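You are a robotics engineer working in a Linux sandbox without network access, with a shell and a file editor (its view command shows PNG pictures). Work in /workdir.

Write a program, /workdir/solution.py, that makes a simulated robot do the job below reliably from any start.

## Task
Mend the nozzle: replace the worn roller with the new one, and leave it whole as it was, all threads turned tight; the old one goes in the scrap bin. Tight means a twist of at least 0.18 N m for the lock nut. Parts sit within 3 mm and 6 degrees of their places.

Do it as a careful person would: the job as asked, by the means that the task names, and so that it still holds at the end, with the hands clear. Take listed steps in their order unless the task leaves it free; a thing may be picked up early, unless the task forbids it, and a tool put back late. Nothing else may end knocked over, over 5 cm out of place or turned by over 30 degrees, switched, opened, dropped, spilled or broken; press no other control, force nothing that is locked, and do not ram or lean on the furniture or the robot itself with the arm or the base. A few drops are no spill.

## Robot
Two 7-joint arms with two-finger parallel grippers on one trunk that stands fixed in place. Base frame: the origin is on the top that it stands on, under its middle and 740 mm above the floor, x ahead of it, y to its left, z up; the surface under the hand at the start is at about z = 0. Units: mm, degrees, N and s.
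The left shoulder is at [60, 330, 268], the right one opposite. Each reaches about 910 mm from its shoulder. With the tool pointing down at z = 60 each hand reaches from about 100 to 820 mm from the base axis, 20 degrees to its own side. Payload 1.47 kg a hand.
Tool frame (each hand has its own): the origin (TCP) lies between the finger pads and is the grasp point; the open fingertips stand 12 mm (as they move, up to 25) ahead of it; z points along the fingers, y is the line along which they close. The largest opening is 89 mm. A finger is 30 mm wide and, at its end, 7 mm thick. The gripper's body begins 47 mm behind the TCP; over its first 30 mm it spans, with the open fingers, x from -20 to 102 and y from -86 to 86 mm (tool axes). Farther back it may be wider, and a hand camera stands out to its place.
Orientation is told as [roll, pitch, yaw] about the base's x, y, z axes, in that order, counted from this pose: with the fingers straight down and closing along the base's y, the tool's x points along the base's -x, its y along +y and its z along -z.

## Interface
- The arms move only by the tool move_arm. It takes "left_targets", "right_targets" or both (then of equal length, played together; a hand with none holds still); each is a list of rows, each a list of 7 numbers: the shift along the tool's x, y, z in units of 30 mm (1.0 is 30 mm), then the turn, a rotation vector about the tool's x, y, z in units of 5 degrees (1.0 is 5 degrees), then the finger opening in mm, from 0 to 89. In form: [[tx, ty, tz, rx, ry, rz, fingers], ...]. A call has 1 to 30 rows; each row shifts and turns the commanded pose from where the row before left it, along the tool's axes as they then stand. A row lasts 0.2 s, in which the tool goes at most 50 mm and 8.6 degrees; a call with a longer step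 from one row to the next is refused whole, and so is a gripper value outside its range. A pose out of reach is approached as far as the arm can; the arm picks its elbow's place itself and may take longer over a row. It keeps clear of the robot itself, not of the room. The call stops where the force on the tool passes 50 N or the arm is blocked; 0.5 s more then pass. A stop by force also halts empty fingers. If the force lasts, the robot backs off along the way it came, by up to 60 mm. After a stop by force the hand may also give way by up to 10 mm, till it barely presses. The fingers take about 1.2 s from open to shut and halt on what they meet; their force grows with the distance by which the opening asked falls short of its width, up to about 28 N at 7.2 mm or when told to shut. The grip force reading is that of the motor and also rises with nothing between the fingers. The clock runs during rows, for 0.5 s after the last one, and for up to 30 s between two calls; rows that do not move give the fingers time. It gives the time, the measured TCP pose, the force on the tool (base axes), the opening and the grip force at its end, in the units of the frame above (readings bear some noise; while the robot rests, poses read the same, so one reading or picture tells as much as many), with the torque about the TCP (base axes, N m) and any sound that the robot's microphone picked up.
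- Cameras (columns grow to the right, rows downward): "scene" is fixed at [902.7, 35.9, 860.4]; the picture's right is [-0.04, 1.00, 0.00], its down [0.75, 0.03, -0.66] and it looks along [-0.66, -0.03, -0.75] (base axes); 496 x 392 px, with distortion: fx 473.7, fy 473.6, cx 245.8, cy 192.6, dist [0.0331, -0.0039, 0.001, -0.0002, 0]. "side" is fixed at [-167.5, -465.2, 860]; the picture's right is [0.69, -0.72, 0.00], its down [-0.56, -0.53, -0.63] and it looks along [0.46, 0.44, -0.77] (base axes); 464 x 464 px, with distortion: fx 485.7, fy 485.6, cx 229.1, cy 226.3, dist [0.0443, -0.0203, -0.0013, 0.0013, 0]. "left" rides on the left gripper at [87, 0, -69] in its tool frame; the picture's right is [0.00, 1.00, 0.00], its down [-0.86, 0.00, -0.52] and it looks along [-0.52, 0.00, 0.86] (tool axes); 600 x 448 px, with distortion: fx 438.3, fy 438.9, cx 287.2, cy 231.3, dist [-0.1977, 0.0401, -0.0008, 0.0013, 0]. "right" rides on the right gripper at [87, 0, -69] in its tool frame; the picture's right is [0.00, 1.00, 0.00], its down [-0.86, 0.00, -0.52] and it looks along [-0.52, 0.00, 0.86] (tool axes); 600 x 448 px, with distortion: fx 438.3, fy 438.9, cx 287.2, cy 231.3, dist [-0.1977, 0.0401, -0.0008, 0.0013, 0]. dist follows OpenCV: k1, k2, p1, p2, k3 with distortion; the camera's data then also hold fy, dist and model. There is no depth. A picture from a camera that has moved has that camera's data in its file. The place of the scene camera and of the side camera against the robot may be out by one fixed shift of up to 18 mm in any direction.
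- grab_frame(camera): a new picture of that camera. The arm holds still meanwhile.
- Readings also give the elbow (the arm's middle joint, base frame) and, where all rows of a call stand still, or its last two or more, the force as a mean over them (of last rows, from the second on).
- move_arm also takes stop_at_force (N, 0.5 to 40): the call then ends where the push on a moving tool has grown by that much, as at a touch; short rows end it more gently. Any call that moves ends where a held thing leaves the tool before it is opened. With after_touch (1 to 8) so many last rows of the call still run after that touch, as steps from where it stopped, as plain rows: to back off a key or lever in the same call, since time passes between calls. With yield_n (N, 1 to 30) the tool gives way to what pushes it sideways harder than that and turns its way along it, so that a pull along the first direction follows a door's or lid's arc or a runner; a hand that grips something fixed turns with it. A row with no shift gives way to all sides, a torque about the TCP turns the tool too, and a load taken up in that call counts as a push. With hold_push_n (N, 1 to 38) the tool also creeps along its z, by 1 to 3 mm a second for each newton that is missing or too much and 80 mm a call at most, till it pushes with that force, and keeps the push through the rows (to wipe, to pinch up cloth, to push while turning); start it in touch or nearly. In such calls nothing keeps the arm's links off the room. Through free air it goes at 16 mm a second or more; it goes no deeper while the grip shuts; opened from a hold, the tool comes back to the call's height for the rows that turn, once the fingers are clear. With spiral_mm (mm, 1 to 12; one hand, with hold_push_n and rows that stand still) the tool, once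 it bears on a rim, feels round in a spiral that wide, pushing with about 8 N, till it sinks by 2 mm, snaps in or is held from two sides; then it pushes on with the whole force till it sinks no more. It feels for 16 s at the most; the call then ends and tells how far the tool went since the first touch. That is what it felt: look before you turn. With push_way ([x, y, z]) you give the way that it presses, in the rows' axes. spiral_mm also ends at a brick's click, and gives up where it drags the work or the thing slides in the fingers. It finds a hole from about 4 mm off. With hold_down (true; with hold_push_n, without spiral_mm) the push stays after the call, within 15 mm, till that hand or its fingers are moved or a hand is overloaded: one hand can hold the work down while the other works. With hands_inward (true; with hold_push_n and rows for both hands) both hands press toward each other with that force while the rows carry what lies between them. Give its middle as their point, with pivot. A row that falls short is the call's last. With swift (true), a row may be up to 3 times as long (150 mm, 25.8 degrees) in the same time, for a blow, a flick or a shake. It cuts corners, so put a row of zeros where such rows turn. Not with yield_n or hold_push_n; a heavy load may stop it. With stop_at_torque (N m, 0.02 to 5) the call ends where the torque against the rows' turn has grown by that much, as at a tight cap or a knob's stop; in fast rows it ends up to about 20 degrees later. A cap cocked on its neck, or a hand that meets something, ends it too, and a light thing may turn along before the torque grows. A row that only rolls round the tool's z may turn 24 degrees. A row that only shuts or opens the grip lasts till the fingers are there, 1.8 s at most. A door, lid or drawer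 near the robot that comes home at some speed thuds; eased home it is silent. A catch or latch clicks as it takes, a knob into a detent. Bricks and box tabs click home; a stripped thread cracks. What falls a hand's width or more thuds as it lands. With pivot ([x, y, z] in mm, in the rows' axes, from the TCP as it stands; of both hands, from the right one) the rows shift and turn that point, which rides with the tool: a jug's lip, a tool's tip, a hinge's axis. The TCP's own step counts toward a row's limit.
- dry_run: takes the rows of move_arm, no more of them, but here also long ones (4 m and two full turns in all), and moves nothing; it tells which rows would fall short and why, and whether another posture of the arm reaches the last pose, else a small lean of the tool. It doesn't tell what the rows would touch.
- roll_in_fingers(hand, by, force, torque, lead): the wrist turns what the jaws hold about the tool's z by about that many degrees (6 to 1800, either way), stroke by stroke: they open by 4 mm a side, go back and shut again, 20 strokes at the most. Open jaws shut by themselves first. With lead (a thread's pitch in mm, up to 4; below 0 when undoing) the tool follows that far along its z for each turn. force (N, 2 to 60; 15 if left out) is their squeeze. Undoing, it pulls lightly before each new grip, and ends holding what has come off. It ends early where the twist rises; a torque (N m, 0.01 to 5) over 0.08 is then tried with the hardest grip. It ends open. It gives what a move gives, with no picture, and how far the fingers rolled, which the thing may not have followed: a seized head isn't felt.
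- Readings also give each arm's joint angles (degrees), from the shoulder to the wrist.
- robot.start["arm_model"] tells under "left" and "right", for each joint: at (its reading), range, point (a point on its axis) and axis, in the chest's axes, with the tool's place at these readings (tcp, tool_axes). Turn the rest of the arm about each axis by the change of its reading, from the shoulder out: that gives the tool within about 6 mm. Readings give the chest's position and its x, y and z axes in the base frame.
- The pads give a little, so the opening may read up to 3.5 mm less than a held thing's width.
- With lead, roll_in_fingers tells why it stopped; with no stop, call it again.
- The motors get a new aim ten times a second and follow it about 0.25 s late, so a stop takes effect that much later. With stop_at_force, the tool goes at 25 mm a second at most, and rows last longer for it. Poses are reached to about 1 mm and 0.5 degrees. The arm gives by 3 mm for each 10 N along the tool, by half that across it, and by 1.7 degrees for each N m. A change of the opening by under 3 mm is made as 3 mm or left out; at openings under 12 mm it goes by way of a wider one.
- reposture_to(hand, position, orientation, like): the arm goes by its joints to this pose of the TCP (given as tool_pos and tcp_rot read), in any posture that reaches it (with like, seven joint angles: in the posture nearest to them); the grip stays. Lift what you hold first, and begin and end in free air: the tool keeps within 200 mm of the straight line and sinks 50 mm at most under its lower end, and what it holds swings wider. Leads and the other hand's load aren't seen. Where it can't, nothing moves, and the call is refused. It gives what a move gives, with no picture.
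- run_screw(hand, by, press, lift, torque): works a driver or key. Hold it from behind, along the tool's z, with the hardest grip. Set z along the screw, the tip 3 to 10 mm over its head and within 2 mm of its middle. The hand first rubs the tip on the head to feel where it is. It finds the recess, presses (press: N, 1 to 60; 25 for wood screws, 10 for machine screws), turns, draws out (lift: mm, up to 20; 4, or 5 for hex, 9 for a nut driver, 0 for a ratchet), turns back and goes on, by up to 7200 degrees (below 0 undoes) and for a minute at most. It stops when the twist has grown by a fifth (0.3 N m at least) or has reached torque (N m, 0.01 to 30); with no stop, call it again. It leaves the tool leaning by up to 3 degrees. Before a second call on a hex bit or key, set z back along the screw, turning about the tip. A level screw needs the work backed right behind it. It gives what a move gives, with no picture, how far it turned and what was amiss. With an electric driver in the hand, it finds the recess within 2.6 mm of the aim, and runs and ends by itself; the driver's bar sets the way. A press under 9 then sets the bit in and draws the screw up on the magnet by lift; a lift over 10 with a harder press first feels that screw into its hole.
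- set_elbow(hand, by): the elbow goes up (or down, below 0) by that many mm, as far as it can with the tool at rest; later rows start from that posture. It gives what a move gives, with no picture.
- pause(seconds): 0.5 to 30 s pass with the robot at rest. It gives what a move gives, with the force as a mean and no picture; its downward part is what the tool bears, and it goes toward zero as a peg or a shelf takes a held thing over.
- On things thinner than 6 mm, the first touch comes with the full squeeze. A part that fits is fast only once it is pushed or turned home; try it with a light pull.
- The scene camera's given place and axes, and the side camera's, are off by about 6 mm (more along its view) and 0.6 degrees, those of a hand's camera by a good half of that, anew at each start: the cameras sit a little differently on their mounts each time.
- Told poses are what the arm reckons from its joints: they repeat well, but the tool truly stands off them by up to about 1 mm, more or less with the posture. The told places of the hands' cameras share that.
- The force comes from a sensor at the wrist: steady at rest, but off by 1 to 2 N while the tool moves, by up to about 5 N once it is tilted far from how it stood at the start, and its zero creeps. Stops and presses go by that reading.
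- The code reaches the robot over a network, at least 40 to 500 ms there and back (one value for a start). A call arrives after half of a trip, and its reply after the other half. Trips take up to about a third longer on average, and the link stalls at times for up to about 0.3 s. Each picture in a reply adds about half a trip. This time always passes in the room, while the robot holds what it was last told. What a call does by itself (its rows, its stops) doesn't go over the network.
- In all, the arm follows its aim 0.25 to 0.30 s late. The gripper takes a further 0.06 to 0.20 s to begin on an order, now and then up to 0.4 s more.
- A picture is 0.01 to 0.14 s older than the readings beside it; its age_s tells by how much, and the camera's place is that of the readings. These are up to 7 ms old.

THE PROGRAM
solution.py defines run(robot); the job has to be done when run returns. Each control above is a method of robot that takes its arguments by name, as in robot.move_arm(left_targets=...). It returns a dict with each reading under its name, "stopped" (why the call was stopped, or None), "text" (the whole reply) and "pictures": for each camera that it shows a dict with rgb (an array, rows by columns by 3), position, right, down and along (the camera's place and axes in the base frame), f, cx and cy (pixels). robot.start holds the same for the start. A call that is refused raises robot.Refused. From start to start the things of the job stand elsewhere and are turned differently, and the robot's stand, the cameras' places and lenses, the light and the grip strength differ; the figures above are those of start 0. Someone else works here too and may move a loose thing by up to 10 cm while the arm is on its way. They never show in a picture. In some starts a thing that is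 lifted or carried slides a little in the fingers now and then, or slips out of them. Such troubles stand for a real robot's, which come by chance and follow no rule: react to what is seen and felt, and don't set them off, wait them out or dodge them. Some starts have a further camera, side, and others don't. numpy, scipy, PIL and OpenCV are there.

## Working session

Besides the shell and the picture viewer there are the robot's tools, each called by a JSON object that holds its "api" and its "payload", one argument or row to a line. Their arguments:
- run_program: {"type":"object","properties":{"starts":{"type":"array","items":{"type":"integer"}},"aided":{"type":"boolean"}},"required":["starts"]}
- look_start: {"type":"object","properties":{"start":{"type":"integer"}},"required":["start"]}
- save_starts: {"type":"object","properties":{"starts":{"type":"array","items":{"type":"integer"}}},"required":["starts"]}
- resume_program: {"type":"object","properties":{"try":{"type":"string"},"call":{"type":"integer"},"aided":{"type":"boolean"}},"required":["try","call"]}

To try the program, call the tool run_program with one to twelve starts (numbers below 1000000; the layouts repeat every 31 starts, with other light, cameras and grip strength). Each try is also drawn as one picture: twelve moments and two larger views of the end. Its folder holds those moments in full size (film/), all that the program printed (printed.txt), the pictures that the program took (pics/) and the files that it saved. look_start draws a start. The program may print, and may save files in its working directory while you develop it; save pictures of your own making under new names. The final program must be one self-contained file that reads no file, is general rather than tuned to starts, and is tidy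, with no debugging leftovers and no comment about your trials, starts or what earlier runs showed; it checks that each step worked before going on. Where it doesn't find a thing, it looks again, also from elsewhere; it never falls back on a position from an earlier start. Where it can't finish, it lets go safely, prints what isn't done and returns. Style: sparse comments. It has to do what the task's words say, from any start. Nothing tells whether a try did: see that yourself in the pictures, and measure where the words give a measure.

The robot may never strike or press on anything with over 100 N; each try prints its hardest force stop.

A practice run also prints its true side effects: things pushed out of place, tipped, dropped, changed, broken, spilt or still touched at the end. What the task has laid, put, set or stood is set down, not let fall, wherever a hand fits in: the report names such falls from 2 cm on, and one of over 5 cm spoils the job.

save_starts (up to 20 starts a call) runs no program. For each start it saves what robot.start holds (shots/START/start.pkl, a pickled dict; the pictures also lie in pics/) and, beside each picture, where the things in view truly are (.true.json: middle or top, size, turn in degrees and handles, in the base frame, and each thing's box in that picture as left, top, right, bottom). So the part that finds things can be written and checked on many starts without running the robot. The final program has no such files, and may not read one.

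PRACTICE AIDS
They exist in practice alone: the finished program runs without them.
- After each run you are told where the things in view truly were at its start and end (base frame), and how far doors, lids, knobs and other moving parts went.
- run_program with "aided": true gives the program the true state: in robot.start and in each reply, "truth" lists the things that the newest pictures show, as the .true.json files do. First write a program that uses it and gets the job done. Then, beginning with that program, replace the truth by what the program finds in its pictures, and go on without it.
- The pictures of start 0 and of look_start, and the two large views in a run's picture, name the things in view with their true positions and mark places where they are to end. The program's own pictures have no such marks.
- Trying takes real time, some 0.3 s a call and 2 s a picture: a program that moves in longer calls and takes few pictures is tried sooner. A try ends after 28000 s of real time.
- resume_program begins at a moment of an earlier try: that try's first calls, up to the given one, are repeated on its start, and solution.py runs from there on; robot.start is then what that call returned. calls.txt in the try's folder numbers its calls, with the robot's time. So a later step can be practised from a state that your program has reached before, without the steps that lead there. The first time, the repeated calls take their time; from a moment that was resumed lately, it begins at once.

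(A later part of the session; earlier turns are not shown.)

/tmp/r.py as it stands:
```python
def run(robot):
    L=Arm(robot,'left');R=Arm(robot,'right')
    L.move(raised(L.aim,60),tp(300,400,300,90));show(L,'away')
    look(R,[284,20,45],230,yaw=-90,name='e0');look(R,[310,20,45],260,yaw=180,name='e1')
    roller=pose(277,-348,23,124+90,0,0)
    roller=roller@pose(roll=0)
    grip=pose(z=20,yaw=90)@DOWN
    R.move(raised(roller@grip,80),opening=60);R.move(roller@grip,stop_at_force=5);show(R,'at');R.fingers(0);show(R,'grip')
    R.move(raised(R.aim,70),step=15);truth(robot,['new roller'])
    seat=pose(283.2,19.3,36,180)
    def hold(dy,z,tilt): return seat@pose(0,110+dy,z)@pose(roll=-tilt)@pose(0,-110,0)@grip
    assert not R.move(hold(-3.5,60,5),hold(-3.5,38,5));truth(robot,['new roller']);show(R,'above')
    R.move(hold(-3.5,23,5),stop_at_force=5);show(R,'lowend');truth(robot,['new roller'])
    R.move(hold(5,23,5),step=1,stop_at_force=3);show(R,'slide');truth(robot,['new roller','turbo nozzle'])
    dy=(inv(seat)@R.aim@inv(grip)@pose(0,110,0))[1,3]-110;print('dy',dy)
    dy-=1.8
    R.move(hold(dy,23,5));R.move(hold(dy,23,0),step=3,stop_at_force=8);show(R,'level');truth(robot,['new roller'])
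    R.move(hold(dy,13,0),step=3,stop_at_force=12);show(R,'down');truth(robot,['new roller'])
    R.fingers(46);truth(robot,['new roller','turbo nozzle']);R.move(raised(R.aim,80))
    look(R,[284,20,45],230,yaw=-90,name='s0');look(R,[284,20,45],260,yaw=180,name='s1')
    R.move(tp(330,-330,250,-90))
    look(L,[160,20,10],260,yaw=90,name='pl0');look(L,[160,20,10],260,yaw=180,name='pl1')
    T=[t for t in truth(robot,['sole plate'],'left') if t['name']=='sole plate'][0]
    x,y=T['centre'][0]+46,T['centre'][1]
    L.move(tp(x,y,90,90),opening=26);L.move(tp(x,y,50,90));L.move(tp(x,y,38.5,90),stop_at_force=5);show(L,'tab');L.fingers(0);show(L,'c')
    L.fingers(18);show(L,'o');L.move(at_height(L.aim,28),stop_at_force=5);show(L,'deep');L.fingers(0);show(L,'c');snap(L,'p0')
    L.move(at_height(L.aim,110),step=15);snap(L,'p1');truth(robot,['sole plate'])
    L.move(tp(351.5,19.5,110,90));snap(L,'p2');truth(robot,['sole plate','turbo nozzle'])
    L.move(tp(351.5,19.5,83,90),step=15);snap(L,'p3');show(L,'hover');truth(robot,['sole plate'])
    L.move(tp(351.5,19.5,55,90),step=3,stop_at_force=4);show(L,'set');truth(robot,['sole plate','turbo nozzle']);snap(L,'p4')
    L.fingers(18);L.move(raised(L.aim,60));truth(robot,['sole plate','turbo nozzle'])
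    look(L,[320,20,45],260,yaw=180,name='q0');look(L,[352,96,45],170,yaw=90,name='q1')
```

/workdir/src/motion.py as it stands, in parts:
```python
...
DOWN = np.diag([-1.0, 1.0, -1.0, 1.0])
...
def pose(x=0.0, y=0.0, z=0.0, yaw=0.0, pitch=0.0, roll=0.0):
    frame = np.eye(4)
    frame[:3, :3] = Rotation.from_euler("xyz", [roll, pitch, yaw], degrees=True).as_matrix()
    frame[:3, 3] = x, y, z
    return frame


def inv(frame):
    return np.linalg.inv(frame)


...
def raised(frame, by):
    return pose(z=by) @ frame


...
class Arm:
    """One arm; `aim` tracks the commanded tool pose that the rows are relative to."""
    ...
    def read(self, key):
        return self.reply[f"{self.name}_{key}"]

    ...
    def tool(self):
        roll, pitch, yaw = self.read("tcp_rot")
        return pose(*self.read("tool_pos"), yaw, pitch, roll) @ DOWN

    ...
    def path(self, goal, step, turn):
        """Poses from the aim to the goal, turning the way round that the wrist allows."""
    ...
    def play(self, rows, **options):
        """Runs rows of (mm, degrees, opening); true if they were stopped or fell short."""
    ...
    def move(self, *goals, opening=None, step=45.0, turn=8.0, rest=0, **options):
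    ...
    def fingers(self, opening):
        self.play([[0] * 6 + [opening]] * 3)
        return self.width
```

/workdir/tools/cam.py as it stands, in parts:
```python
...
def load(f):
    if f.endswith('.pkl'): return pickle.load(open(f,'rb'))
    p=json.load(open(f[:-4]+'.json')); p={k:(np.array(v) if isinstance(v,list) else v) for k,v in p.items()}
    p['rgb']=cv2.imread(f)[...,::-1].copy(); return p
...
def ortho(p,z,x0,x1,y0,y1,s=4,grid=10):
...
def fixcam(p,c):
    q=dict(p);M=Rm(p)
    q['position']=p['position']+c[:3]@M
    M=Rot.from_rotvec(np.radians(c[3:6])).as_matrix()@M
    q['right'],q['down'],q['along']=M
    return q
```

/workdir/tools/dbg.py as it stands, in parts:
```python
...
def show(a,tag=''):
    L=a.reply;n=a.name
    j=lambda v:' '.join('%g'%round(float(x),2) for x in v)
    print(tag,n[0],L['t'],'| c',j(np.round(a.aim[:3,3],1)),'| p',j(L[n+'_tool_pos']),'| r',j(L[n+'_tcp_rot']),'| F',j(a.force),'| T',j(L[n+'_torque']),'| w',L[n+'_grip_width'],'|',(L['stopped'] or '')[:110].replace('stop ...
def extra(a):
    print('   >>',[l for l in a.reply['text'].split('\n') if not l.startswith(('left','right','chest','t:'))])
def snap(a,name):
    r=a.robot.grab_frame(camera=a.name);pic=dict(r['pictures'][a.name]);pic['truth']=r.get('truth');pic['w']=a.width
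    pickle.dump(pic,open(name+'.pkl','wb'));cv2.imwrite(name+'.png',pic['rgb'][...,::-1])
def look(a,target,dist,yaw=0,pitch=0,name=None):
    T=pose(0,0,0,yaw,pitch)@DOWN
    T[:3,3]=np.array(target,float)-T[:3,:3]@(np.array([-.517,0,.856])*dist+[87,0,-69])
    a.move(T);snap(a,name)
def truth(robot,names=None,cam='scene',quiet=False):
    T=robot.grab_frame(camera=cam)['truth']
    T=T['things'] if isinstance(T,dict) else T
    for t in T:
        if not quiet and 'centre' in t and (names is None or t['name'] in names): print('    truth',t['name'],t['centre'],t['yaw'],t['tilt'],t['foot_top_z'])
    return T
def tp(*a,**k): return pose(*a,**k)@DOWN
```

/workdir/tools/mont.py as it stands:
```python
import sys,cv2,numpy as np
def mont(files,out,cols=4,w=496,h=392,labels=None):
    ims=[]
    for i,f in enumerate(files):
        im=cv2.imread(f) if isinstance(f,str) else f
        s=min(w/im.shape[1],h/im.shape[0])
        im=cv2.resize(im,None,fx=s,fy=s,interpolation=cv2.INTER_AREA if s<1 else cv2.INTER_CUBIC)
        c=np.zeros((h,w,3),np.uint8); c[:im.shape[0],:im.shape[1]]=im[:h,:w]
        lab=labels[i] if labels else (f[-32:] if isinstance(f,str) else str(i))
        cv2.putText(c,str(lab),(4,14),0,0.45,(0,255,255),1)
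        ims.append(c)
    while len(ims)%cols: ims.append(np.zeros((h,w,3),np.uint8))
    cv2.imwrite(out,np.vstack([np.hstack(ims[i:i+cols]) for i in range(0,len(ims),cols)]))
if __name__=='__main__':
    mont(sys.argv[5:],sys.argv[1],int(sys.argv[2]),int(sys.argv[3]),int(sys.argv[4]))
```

{"api": "resume_program", "payload": {
  "try": "runs/011_start0",
  "call": 119,
  "aided": true
}}

```text
start 0: the program crashed; ended at 304 s after 12 calls; force stops 0; side effects: none; picture: runs/015_start0/film.png
truly, at the start (base frame, mm): new roller middle [277.0, -348.0, 23.0], turned 124.0 degrees; sole plate middle [306.0, 20.0, 45.0], turned -90.0 degrees; lock nut middle [352.0, 96.0, 46.0], turned -90.0 degrees; lock nut middle [352.0, -56.0, 46.0], turned -90.0 degrees; worn roller middle [284.0, 20.0, 36.0], turned -90.0 degrees; scrap bin top [265.0, 345.0, 8.0], turned -90.0 degrees; turbo nozzle middle [339.0, 20.0, 31.0], turned -90.0 degrees; scrap bin middle [265.0, 345.0, 35.0], turned -90.0 degrees; leaflet middle [581.0, 81.0, 133.0], turned -100.0 degrees
truly, at the end (base frame, mm): new roller middle [322.0, -240.0, 21.0], turned 111.0 degrees; sole plate middle [153.0, 18.0, 11.0], turned -90.0 degrees; lock nut middle [401.0, 205.0, 9.0], turned 91.0 degrees; lock nut middle [401.0, 264.0, 9.0], turned 90.0 degrees; worn roller middle [265.0, 346.0, 28.0], turned -90.0 degrees; scrap bin top [265.0, 345.0, 8.0], turned -90.0 degrees; turbo nozzle middle [338.0, 20.0, 31.0], turned -90.0 degrees; scrap bin middle [265.0, 345.0, 35.0], turned -90.0 degrees; leaflet middle [581.0, 81.0, 133.0], turned -100.0 degrees
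away l 282.3 | c 299.8 400 299.4 | p 299.7 400 299.2 | r 0.1 0.2 90 | F -0.1 0.1 -0.1 | T -0.02 -0.02 0 | w 45.6 | 
at r 297.7 | c 277.4 -347.9 43.2 | p 277.6 -347.9 43.3 | r 0.1 -0.2 -56 | F 0.2 0.5 0.4 | T -0.06 0.05 0.01 | w 59.8 | 
grip r 300.0 | c 277.4 -347.9 43.2 | p 277.5 -347.8 43.3 | r -0.1 0 -56 | F -0.19 0.37 0.79 | T -0.06 -0.1 0.07 | w 40.1 | 
    truth new roller [277.0, -347.0, 93.0] 124.0 2 [69.0, 116.0]
Traceback (most recent call last):
  File "solution.py", line 180, in run
    assert not R.move(hold(-3.5,60,5),hold(-3.5,38,5));truth(robot,['new roller']);show(R,'above')
           ^^^^^^^^^^^^^^^^^^^^^^^^^^^^^^^^^^^^^^^^^^^
AssertionError
```

```bash
cd /workdir; tail -8 runs/015_start0/calls.txt; ls runs/015_start0/film
```

```text
124 289.8 s move_arm
125 289.9 s grab_frame
126 293.9 s move_arm
127 297.7 s move_arm
128 300.0 s move_arm
129 301.7 s move_arm
130 301.8 s grab_frame
131 303.4 s move_arm
00_0s.png
01_19s.png
02_41s.png
03_58s.png
04_75s.png
05_94s.png
06_127s.png
07_162s.png
08_194s.png
09_230s.png
10_286s.png
11_304s.png
```

View /workdir/runs/015_start0/film.png

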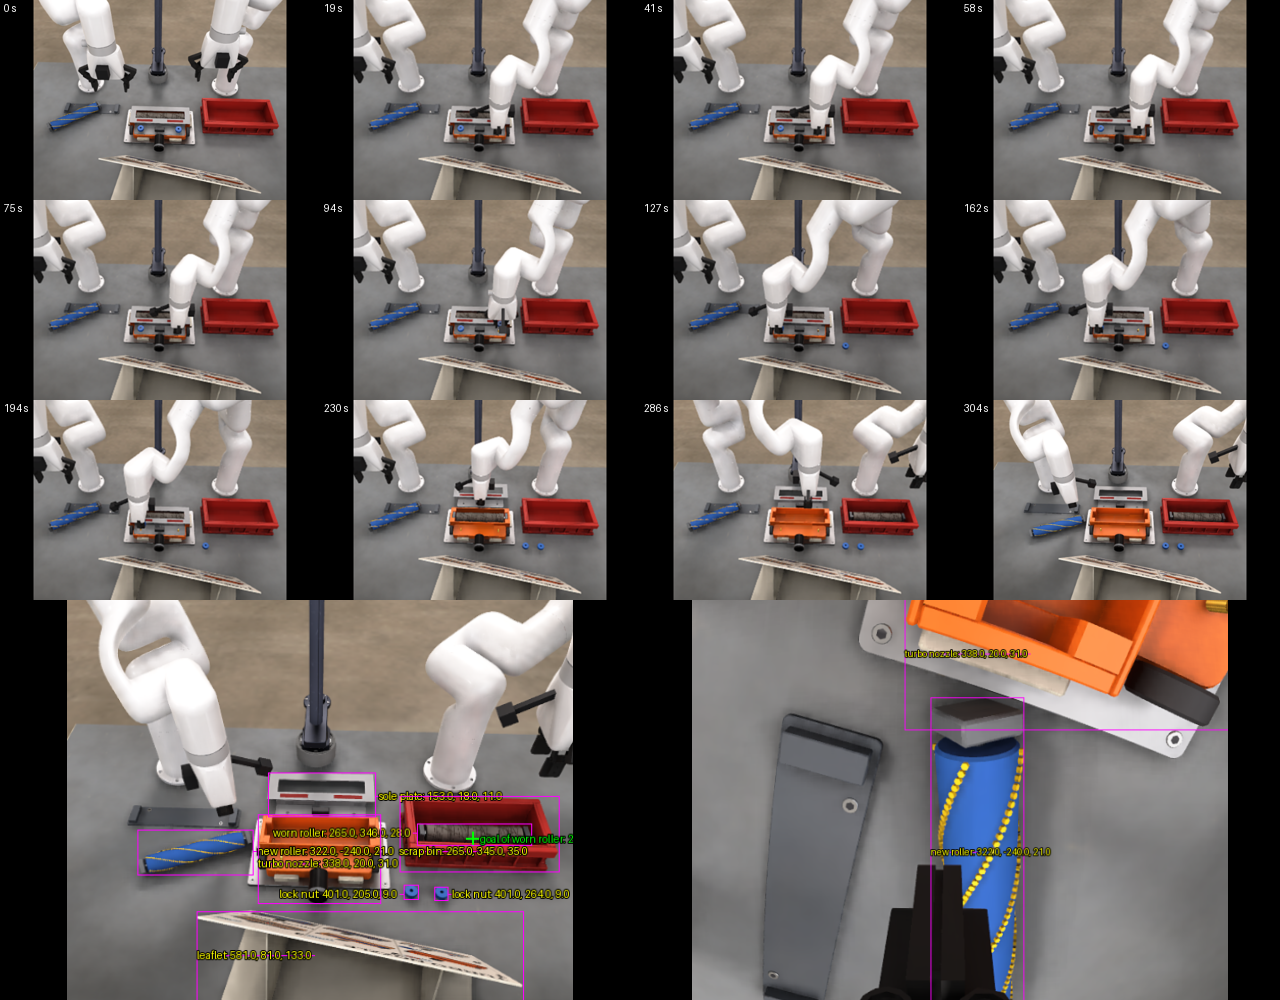

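```bash
cd /workdir; python3 - <<'E'
t=open('/tmp/r.py').read()
t=t.replace("pose(z=20,yaw=90)","pose(z=15,yaw=90)").replace("hold(dy,13,0)","hold(dy,17.5,0)")
t=t.replace("look(R,[284,20,45],230,yaw=-90,name='e0');look(R,[310,20,45],260,yaw=180,name='e1')","")
t=t.replace("assert not R.move(hold(-3.5,60,5),hold(-3.5,38,5));","assert not R.move(hold(-3.5,60,5),hold(-3.5,38,5),step=25);snap(R,'h0');")
open('/tmp/r.py','w').write(t)
E
cat src/motion.py tools/dbg.py /tmp/r.py > solution.py
```

```text
(no output)
```

{"api": "resume_program", "payload": {
  "try": "runs/011_start0",
  "call": 119,
  "aided": true
}}

```text
start 0: the program ran to its end; ended at 353 s after 60 calls; force stops 0; side effects: none; picture: runs/016_start0/film.png
truly, at the start (base frame, mm): new roller middle [277.0, -348.0, 23.0], turned 124.0 degrees; sole plate middle [306.0, 20.0, 45.0], turned -90.0 degrees; lock nut middle [352.0, 96.0, 46.0], turned -90.0 degrees; lock nut middle [352.0, -56.0, 46.0], turned -90.0 degrees; worn roller middle [284.0, 20.0, 36.0], turned -90.0 degrees; scrap bin top [265.0, 345.0, 8.0], turned -90.0 degrees; turbo nozzle middle [339.0, 20.0, 31.0], turned -90.0 degrees; scrap bin middle [265.0, 345.0, 35.0], turned -90.0 degrees; leaflet middle [581.0, 81.0, 133.0], turned -100.0 degrees
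truly, at the end (base frame, mm): new roller middle [285.0, 20.0, 51.0], turned 89.0 degrees; sole plate middle [305.0, 18.0, 60.0], turned -90.0 degrees; lock nut middle [401.0, 205.0, 9.0], turned 91.0 degrees; lock nut middle [401.0, 264.0, 9.0], turned 90.0 degrees; worn roller middle [265.0, 346.0, 28.0], turned -90.0 degrees; scrap bin top [265.0, 345.0, 8.0], turned -90.0 degrees; turbo nozzle middle [338.0, 19.0, 31.0], turned -90.0 degrees; leaflet middle [581.0, 81.0, 133.0], turned -100.0 degrees; scrap bin middle [265.0, 345.0, 35.0], turned -90.0 degrees
.1 | T -0.04 0.03 0.02 | w 40.1 | 
lowend r 299.5 | c 283.3 20.8 83.4 | p 283.4 20.1 83 | r 0 4.7 -89.8 | F 0.4 0 -0.6 | T -0.01 -0.03 0.06 | w 39.4 | 
    truth new roller [283.0, 22.0, 68.0] 90.0 6 [35.0, 100.0]
slide r 302.0 | c 283.3 15.9 82.8 | p 283.3 15.9 82.8 | r 0 4.8 -89.8 | F 0.5 1.1 -1.2 | T 0 0.06 0.04 | w 39.4 | row 8 (right hand): changed by as much as was asked; the commanded pose now l
    truth new roller [284.0, 17.0, 67.0] 90.0 6 [35.0, 100.0]
    truth turbo nozzle [338.0, 19.0, 31.0] -90.0 0 [8.0, 53.0]
dy 1.7583867070657249
level r 304.6 | c 284 20.1 75.8 | p 284.3 20.4 76.5 | r 0.3 0.9 -90.4 | F 0.3 -0.9 3.2 | T 0.36 -0.08 -0.07 | w 39.4 | 
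    truth new roller [284.0, 21.0, 61.0] 89.0 3 [36.0, 87.0]
down r 306.1 | c 283.2 19.5 68.8 | p 283.4 19.8 69.7 | r 0.3 0.7 -90.2 | F 0.9 -0.1 3.2 | T 0.53 -0.11 -0.12 | w 39.4 | 
    truth new roller [283.0, 20.0, 55.0] 90.0 6 [23.0, 87.0]
    truth new roller [283.0, 20.0, 51.0] 90.0 8 [16.0, 87.0]
    truth turbo nozzle [338.0, 19.0, 31.0] -90.0 0 [8.0, 53.0]
    truth sole plate [153.0, 18.0, 11.0] -90.0 0 [0.0, 21.0]
tab l 328.8 | c 199 18.1 38.6 | p 199.2 18.3 38.7 | r -0.1 0.1 89.8 | F -0.2 0.3 0.1 | T -0.05 -0.02 0.01 | w 25.5 | 
c l 330.7 | c 199.1 18.1 38.6 | p 199.1 18.2 38.6 | r -0.2 0.2 89.9 | F -0.14 0.29 0.46 | T -0.08 -0.02 0.04 | w 13.9 | 
o l 332.2 | c 199.1 18.1 38.6 | p 199.1 18.1 38.6 | r -0.2 0.2 89.9 | F -0.29 0.24 0.27 | T -0.04 -0.03 0 | w 18.4 | 
deep l 333.2 | c 199.1 18.1 28 | p 199.1 18.2 28.1 | r -0.2 0.1 89.9 | F -0.1 0.1 0.6 | T -0.04 -0.01 0.01 | w 18.4 | 
c l 334.9 | c 199.1 18.1 28.1 | p 199.1 18.2 28.2 | r -0.2 0.1 89.9 | F -0.42 0.16 0.68 | T 0.01 -0.11 0 | w 13.9 | 
    truth sole plate [152.0, 18.0, 93.0] -90.0 0 [82.0, 103.0]
    truth sole plate [305.0, 19.0, 92.0] -90.0 1 [78.0, 105.0]
    truth turbo nozzle [339.0, 19.0, 31.0] -91.0 0 [8.0, 53.0]
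hover l 340.6 | c 351.5 19.5 83 | p 351.4 19.3 85.8 | r 0.6 -0.8 90 | F -0.8 1 4.5 | T 0.54 0.22 0.05 | w 13.9 | 
    truth sole plate [304.0, 19.0, 68.0] -90.0 3 [50.0, 87.0]
set l 342.4 | c 351.4 18.9 82.1 | p 351.4 18.9 82.1 | r 0.5 -1 90.2 | F 0 0.2 0.9 | T 0.18 -0.01 0.05 | w 13.9 | row 4 (left hand): changed by as much as was asked; the commanded pose now li
    truth sole plate [305.0, 18.0, 65.0] -90.0 5 [43.0, 87.0]
    truth turbo nozzle [338.0, 19.0, 31.0] -90.0 0 [8.0, 53.0]
    truth sole plate [305.0, 18.0, 60.0] -90.0 7 [34.0, 86.0]
    truth turbo nozzle [338.0, 19.0, 31.0] -90.0 0 [8.0, 53.0]
```

```bash
cd /workdir; head -8 runs/016_start0/printed.txt | cut -c1-200; python3 tools/mont.py view/m.png 3 600 448 runs/016_start0/{h0,s0,s1,p0,p2,q0}.png
```

```text
away l 282.3 | c 300.1 400.1 299.7 | p 300.1 400.2 299.6 | r 0 0.2 89.9 | F -0.2 0.1 -0.1 | T -0.02 -0.03 -0.01 | w 45.9 | 
at r 288.5 | c 276.7 -348.1 38 | p 276.6 -348.2 38 | r 0.1 0 -56 | F 0.2 0.4 0.2 | T -0.04 0.04 0.01 | w 59.8 | 
grip r 290.6 | c 276.7 -348.1 38 | p 276.6 -348.1 38.1 | r 0.1 0 -56 | F -0.06 0.36 0.59 | T 0 0.05 0.01 | w 40.1 | 
    truth new roller [277.0, -348.0, 92.0] 124.0 2 [69.0, 115.0]
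    truth new roller [283.0, 22.0, 82.0] 90.0 6 [50.0, 115.0]
above r 297.8 | c 283.2 21 98.4 | p 283.1 20.7 98 | r 0 4.8 -89.9 | F 0.2 0.3 -1.1 | T -0.04 0.03 0.02 | w 40.1 | 
lowend r 299.5 | c 283.3 20.8 83.4 | p 283.4 20.1 83 | r 0 4.7 -89.8 | F 0.4 0 -0.6 | T -0.01 -0.03 0.06 | w 39.4 | 
    truth new roller [283.0, 22.0, 68.0] 90.0 6 [35.0, 100.0]
```

View /workdir/view/m.png

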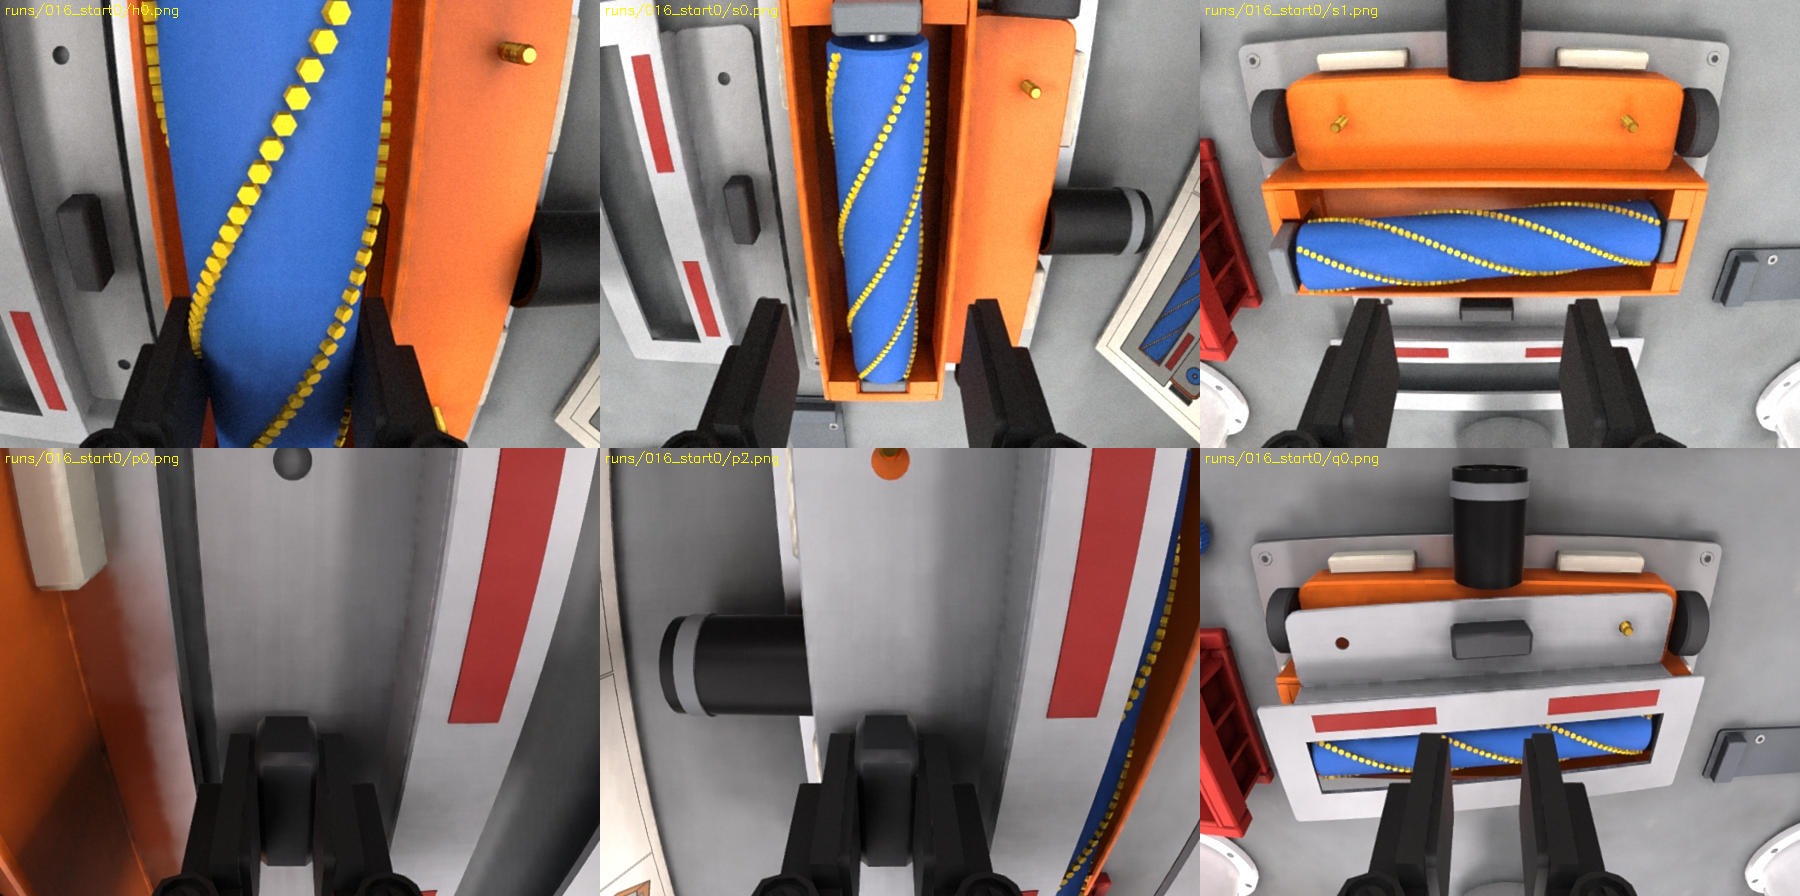

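```bash
cd /workdir; cat > /tmp/a.py <<'E'
import sys;sys.path.insert(0,'tools')
from cam import *;from mont import mont
c=np.load('tools/cal0.npy')
ims=[];lab=[]
for n,z,y0,y1 in [('in1',52,110,160),('e1',52,110,160),('e4',52,-120,-70),('in3',52,-120,-70)]:
    p=fixcam(load('runs/011_start0/%s.pkl'%n),c)
    ims.append(ortho(p,z,240,330,y0,y1,s=9,grid=10));lab.append(n)
mont(ims,'view/m.png',4,450,810,lab)
mont([load('runs/011_start0/%s.pkl'%n)['rgb'][...,::-1].copy() for n in ['in0','e0','e2','e3','e4','r1']],'view/m2.png',3,600,448)
E
python3 /tmp/a.py
```

```text
(no output)
```

View /workdir/view/m.png

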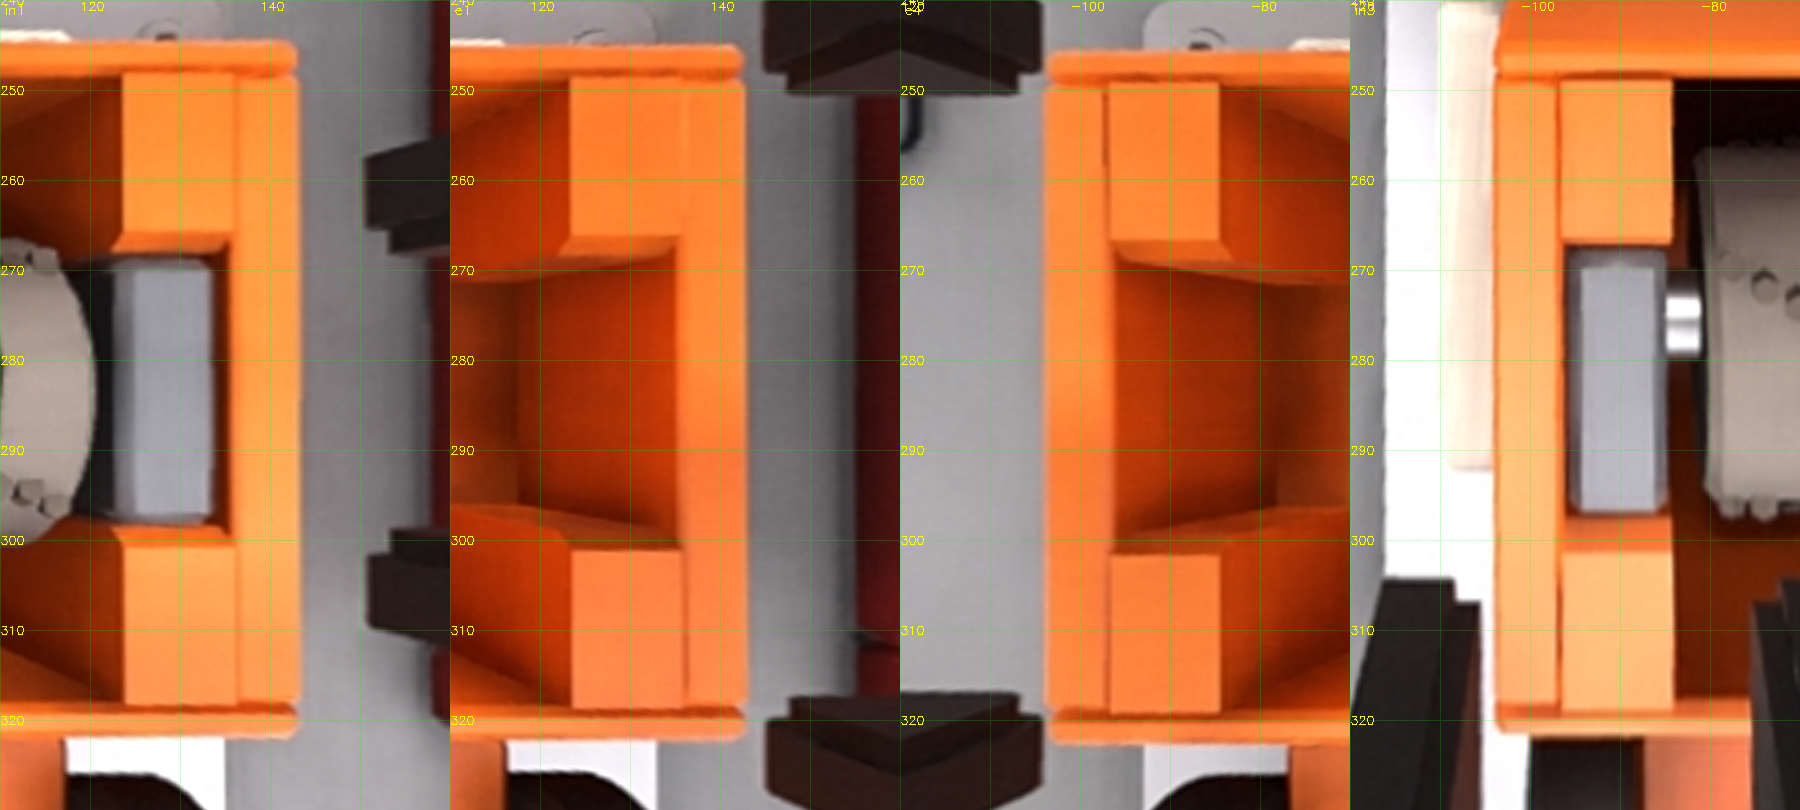

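View /workdir/view/m2.png

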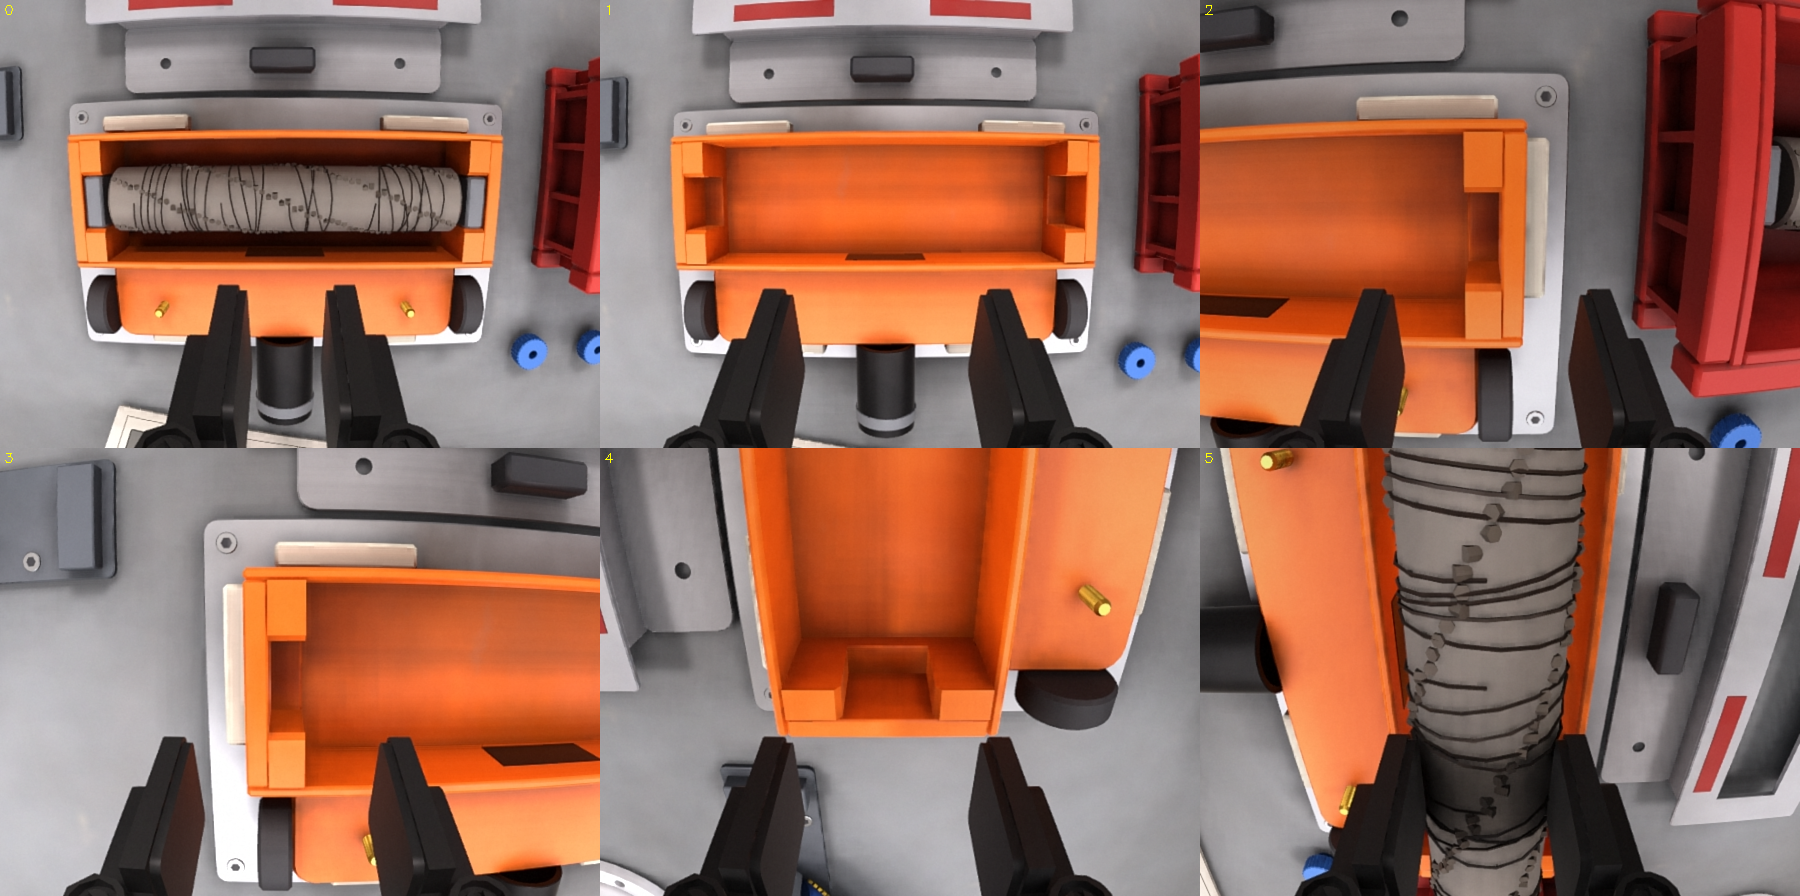

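```bash
cd /workdir; python3 - <<'E'
t=open('/tmp/r.py').read()
a=t.index("    def hold(");b=t.index("    R.fingers(46)")
t=t[:a]+'''    def hold(dy,depth,tilt): return seat@pose(0,115.5+dy,16)@pose(roll=-tilt)@pose(0,-115.5,15-depth)@grip
    assert not R.move(hold(-3.5,-30,5),hold(-3.5,-7,5),step=25)
    R.move(hold(-3.5,8,5),stop_at_force=5);show(R,'lowend');truth(robot,['new roller'])
    R.move(hold(6,8,5),step=1,stop_at_force=8);show(R,'slide');truth(robot,['new roller','turbo nozzle'])
    dy=(inv(seat)@R.aim@inv(grip)@pose(0,115.5,-7))[1,3]-115.5;print('dy',dy)
    dy+=0.6
    R.move(hold(dy,8,5));show(R,'press');R.move(hold(dy,8,0),turn=1,step=3,stop_at_force=8,rest=2);show(R,'level');truth(robot,['new roller','turbo nozzle'])
    R.move(hold(dy-1,13.5,0),step=3,stop_at_force=12,rest=2);show(R,'down');truth(robot,['new roller'])
'''+t[b:]
t=t.replace("look(R,[284,20,45],230,yaw=-90,name='s0');","")
t=t.replace("look(L,[160,20,10],260,yaw=90,name='pl0');look(L,[160,20,10],260,yaw=180,name='pl1')","look(L,[160,20,10],260,yaw=90,name='pl0')")
t=t.replace("L.move(tp(351.5,19.5,110,90));","N=[t for t in truth(robot,['turbo nozzle'],'scene') if t['name']=='turbo nozzle'][0];ny=N['centre'][1]\n    L.move(tp(351.5,19.5,110,90));").replace("351.5,19.5","351.5,ny")
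open('/tmp/r.py','w').write(t)
E
cat src/motion.py tools/dbg.py /tmp/r.py > solution.py
```

```text
(no output)
```

{"api": "resume_program", "payload": {
  "try": "runs/011_start0",
  "call": 119,
  "aided": true
}}

```text
start 0: the program ran to its end; ended at 348 s after 55 calls; force stops 0; side effects: none; picture: runs/017_start0/film.png
truly, at the start (base frame, mm): new roller middle [277.0, -348.0, 23.0], turned 124.0 degrees; sole plate middle [306.0, 20.0, 45.0], turned -90.0 degrees; lock nut middle [352.0, 96.0, 46.0], turned -90.0 degrees; lock nut middle [352.0, -56.0, 46.0], turned -90.0 degrees; worn roller middle [284.0, 20.0, 36.0], turned -90.0 degrees; scrap bin top [265.0, 345.0, 8.0], turned -90.0 degrees; turbo nozzle middle [339.0, 20.0, 31.0], turned -90.0 degrees; scrap bin middle [265.0, 345.0, 35.0], turned -90.0 degrees; leaflet middle [581.0, 81.0, 133.0], turned -100.0 degrees
truly, at the end (base frame, mm): new roller middle [285.0, 19.0, 36.0], turned 90.0 degrees; sole plate middle [306.0, 19.0, 45.0], turned -90.0 degrees; lock nut middle [401.0, 205.0, 9.0], turned 91.0 degrees; lock nut middle [401.0, 264.0, 9.0], turned 90.0 degrees; worn roller middle [265.0, 346.0, 28.0], turned -90.0 degrees; scrap bin top [265.0, 345.0, 8.0], turned -90.0 degrees; turbo nozzle middle [339.0, 19.0, 31.0], turned -90.0 degrees; leaflet middle [581.0, 81.0, 133.0], turned -100.0 degrees; scrap bin middle [265.0, 345.0, 35.0], turned -90.0 degrees
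 T 0.02 0.02 0.07 | w 39.4 | 
    truth new roller [283.0, 22.0, 68.0] 90.0 6 [35.0, 100.0]
slide r 302.1 | c 283.2 10.9 84 | p 283.1 15.5 85.6 | r 0.1 5.5 -90.1 | F -1.4 7.2 -1.3 | T 0.23 0.12 -0.08 | w 39.4 | 
    truth new roller [283.0, 17.0, 70.0] 90.0 7 [36.0, 104.0]
    truth turbo nozzle [338.0, 19.0, 31.0] -90.0 0 [8.0, 53.0]
dy 6.0
press r 303.2 | c 283.2 10.3 84 | p 283.1 15.3 86.1 | r 0.2 5.8 -90 | F -1.8 9 -1.1 | T 0.28 0.08 -0.07 | w 39.4 | 
level r 305.2 | c 283.2 12.7 74 | p 283.1 17.9 76.4 | r 0.3 0.7 -89.9 | F -0.72 8.92 -0.42 | T 0.1 0.07 -0.11 | w 39.4 | 
    truth new roller [283.0, 18.0, 61.0] 90.0 2 [37.0, 85.0]
    truth turbo nozzle [338.0, 19.0, 31.0] -90.0 0 [8.0, 53.0]
down r 306.9 | c 283.2 13.7 68.5 | p 283.6 18.2 71 | r 0.3 0.3 -89.9 | F 0.17 7 0.87 | T -0.12 0.03 -0.04 | w 39.4 | 
    truth new roller [284.0, 18.0, 55.0] 90.0 2 [32.0, 78.0]
    truth new roller [283.0, 19.0, 36.0] 90.0 0 [16.0, 56.0]
    truth turbo nozzle [338.0, 19.0, 31.0] -90.0 0 [8.0, 53.0]
    truth sole plate [153.0, 18.0, 11.0] -90.0 0 [0.0, 21.0]
tab l 323.2 | c 199 18 38.6 | p 199.1 17.8 38.7 | r -0.4 0.1 90.1 | F 0 0 0 | T -0.01 0 0 | w 25.5 | 
c l 325.1 | c 199.1 17.9 38.6 | p 199.3 17.9 38.8 | r 0 0.1 90.1 | F 0.09 0.04 0.47 | T -0.21 -0.07 0 | w 13.9 | 
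o l 326.5 | c 199.1 17.9 38.7 | p 199.3 17.9 38.8 | r 0.1 0.1 90.1 | F -0.16 0.16 0.11 | T -0.04 -0.01 0 | w 18.4 | 
deep l 327.6 | c 199.2 18 28.1 | p 199.5 18.2 28.2 | r 0.1 0.1 90.1 | F -0.5 1 1.7 | T 0.02 -0.04 0.01 | w 18.4 | 
c l 329.8 | c 199.3 18 28.1 | p 199.5 18.2 28.2 | r 0 0 90.1 | F -0.35 0.06 0.8 | T -0.34 -0.04 -0.04 | w 13.9 | 
    truth sole plate [152.0, 18.0, 92.0] -90.0 0 [82.0, 103.0]
    truth turbo nozzle [338.0, 19.0, 31.0] -90.0 0 [8.0, 53.0]
    truth sole plate [304.0, 19.0, 92.0] -90.0 0 [82.0, 103.0]
    truth turbo nozzle [338.0, 19.0, 31.0] -90.0 0 [8.0, 53.0]
hover l 335.5 | c 351.5 18.9 83.2 | p 351.5 18.6 83.6 | r 0 0.1 90.2 | F -0.2 0.4 -1 | T -0.06 -0.05 0 | w 13.9 | 
    truth sole plate [304.0, 19.0, 66.0] -90.0 0 [55.0, 76.0]
set l 338.5 | c 351.9 18.5 62.4 | p 351.9 18.5 62.4 | r 0 0 90.1 | F -0.7 0.4 1 | T 0.17 -0.06 0.02 | w 13.9 | row 10 (left hand): changed by as much as was asked; the commanded pose now l
    truth sole plate [305.0, 18.0, 45.0] -90.0 0 [34.0, 55.0]
    truth turbo nozzle [338.0, 19.0, 31.0] -90.0 0 [8.0, 53.0]
    truth sole plate [306.0, 19.0, 45.0] -90.0 0 [34.0, 55.0]
    truth turbo nozzle [339.0, 19.0, 31.0] -90.0 0 [8.0, 53.0]
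```

```bash
cd /workdir; tail -1 runs/017_start0/calls.txt; cat > /tmp/r.py <<'E'
def run(robot):
    L=Arm(robot,'left')
    grip=pose(-5,0,0)@DOWN
    def at(x,y,z,yaw): return pose(x,y,z,yaw)@grip
    L.move(raised(L.aim,40));look(L,[401,205,10],170,yaw=270,name='n0')
    L.move(at(401,205,70,270),opening=40);L.move(at(401,205,32,270),stop_at_force=5);L.fingers(0);show(L,'grip');snap(L,'n1')
    L.move(at(401,205,95,270),step=15);snap(L,'n2');L.move(at(354,96,95,270),step=15);snap(L,'n3')
    L.move(at(354,96,72,270),stop_at_force=3,step=3);show(L,'touch');truth(robot,['lock nut'],'left')
    L.play([[0]*7]*10,hold_push_n=6,spiral_mm=4);show(L,'spiral');extra(L);truth(robot,['lock nut','turbo nozzle'],'left');snap(L,'n4')
    c=(L.tool@inv(grip))[:3,3];print(c)
    for k in range(16):
        st=L.play([[0,0,.5/8,0,0,22.5,0]]*8,pivot=[-5,0,0],stop_at_torque=.1);show(L,'stroke%d'%k)
        if k in (0,1,2,11): truth(robot,['lock nut'],'left')
        if st: break
        L.fingers(31);L.move(raised(L.aim,11))
        L.play([[0,0,0,0,0,-22.5,31]]*8,pivot=[-5,0,0]);L.move(at(c[0],c[1],73.5,270));L.fingers(0)
    truth(robot,['lock nut'],'left')
    for k in range(14):
        if L.read('tcp_rot')[2]%360<100:
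            L.fingers(31);L.move(raised(L.aim,11));L.move(at(c[0],c[1],84,270));L.move(at(c[0],c[1],73.5,270));L.fingers(0);show(L,'regrip')
        L.play([[0,0,0,0,0,3,0]]*2+[[0]*7]*2,pivot=[-5,0,0]);show(L,'+6');
        if k%3==2: extra(L);truth(robot,['lock nut'],'left')
E
cat src/motion.py tools/dbg.py /tmp/r.py > solution.py
```

```text
174 348.1 s grab_frame
```

{"api": "resume_program", "payload": {
  "try": "runs/017_start0",
  "call": 174,
  "aided": true
}}

```text
start 0: the program ran to its end; ended at 518 s after 111 calls; force stops 0; side effects: tn lock0 is still touched; picture: runs/018_start0/film.png
truly, at the start (base frame, mm): new roller middle [277.0, -348.0, 23.0], turned 124.0 degrees; sole plate middle [306.0, 20.0, 45.0], turned -90.0 degrees; lock nut middle [352.0, 96.0, 46.0], turned -90.0 degrees; lock nut middle [352.0, -56.0, 46.0], turned -90.0 degrees; worn roller middle [284.0, 20.0, 36.0], turned -90.0 degrees; scrap bin top [265.0, 345.0, 8.0], turned -90.0 degrees; turbo nozzle middle [339.0, 20.0, 31.0], turned -90.0 degrees; scrap bin middle [265.0, 345.0, 35.0], turned -90.0 degrees; leaflet middle [581.0, 81.0, 133.0], turned -100.0 degrees
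truly, at the end (base frame, mm): new roller middle [284.0, 21.0, 36.0], turned 90.0 degrees; sole plate middle [304.0, 20.0, 45.0], turned -90.0 degrees; lock nut middle [352.0, 97.0, 46.0], turned 68.0 degrees; lock nut middle [401.0, 264.0, 9.0], turned 90.0 degrees; worn roller middle [265.0, 346.0, 28.0], turned -90.0 degrees; scrap bin top [265.0, 345.0, 8.0], turned -90.0 degrees; turbo nozzle middle [338.0, 21.0, 31.0], turned -90.0 degrees; leaflet middle [581.0, 81.0, 133.0], turned -100.0 degrees; scrap bin middle [265.0, 345.0, 35.0], turned -90.0 degrees
46.0] 95.0 0 [37.0, 55.0]
    truth lock nut [401.0, 264.0, 9.0] 90.0 0 [0.0, 18.0]
    truth lock nut [352.0, 97.0, 46.0] 95.0 0 [37.0, 55.0]
    truth lock nut [401.0, 264.0, 9.0] 90.0 0 [0.0, 18.0]
regrip l 496.4 | c 352 101.5 73.8 | p 352 101.3 74.1 | r 0 0.3 -89.7 | F -0.27 0.13 0.13 | T -0.07 -0.06 0.04 | w 25.5 | 
+6 l 497.9 | c 352.5 101.4 73.8 | p 352.3 101.4 74.1 | r 0 0.3 -95.6 | F 0.8 0.05 0.48 | T -0.1 -0.09 0.14 | w 25.5 | 
+6 l 499.3 | c 353 101.4 73.9 | p 353 101.4 74 | r 0 0.3 -101.7 | F 0.22 -0.29 -0.02 | T -0.02 -0.01 0.19 | w 25.5 | 
+6 l 500.8 | c 353.6 101.2 73.9 | p 353.7 100.9 74.1 | r 0 0.2 -107.6 | F 0.3 -0.29 0.06 | T -0.1 -0.01 0.21 | w 25.5 | 
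   >> []
    truth lock nut [353.0, 97.0, 46.0] 77.0 0 [37.0, 55.0]
    truth lock nut [401.0, 264.0, 9.0] 90.0 0 [0.0, 18.0]
+6 l 502.5 | c 354.1 100.9 74 | p 354.1 100.5 74.1 | r 0 0 -113.5 | F 0.67 -2.3 -0.06 | T -0.08 0 0.27 | w 25.5 | 
+6 l 503.9 | c 354.6 100.8 73.9 | p 354.8 101.3 73.8 | r 0.1 0 -119.4 | F 1.89 -0.01 -0.06 | T 0.02 -0.05 0.28 | w 25.8 | 
+6 l 505.4 | c 355.1 100.6 73.9 | p 355.2 100.8 73.8 | r 0.1 0 -125.8 | F 0.4 1.02 0.29 | T -0.03 -0.06 0.2 | w 25.8 | 
   >> []
    truth lock nut [352.0, 96.0, 46.0] 70.0 0 [37.0, 55.0]
    truth lock nut [401.0, 264.0, 9.0] 90.0 0 [0.0, 18.0]
+6 l 507.1 | c 355.6 100.4 74 | p 355.9 100.7 74.1 | r 0.2 0.1 -131.9 | F 1.38 0 -0.1 | T -0.07 0 0.17 | w 25.5 | 
+6 l 508.6 | c 355.9 100 74 | p 355.7 99.9 74 | r 0 -0.1 -137.8 | F -0.21 -0.46 0.41 | T -0.05 -0.07 0.12 | w 25.2 | 
+6 l 510.1 | c 356.3 99.7 73.9 | p 356.5 100 73.7 | r 0.1 -0.1 -143.5 | F 1.22 -0.24 0.18 | T -0.24 -0.1 0.25 | w 25.2 | 
   >> []
    truth lock nut [352.0, 96.0, 46.0] 70.0 0 [37.0, 55.0]
    truth lock nut [401.0, 264.0, 9.0] 90.0 0 [0.0, 18.0]
+6 l 511.8 | c 356.5 99.3 73.9 | p 356.1 99.4 73.9 | r 0 -0.1 -149.6 | F -0.44 -0.83 -0.17 | T -0.09 -0.09 0.26 | w 25.5 | 
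+6 l 513.2 | c 356.7 98.9 73.9 | p 356.6 99 73.9 | r 0.1 0 -155.8 | F 0.05 0.15 0.07 | T -0.04 -0.06 0.22 | w 25.8 | 
+6 l 514.7 | c 356.9 98.4 73.8 | p 356.9 98.5 73.7 | r 0.2 0 -161.8 | F 0.56 -0.76 -0.12 | T -0.1 -0.09 0.19 | w 25.8 | 
   >> []
    truth lock nut [352.0, 97.0, 46.0] 68.0 0 [37.0, 55.0]
    truth lock nut [401.0, 264.0, 9.0] 90.0 0 [0.0, 18.0]
+6 l 516.4 | c 357.1 97.8 73.9 | p 357.4 97.6 74 | r -0.2 0.2 -168 | F 0.08 -0.31 0.05 | T -0.01 -0.06 0.02 | w 25.5 | 
+6 l 517.8 | c 357.2 97.3 73.9 | p 357.4 97.2 74 | r 0 0.1 -173.4 | F 1.67 -1.45 -0.17 | T 0.07 -0.15 0.23 | w 25.2 |
```

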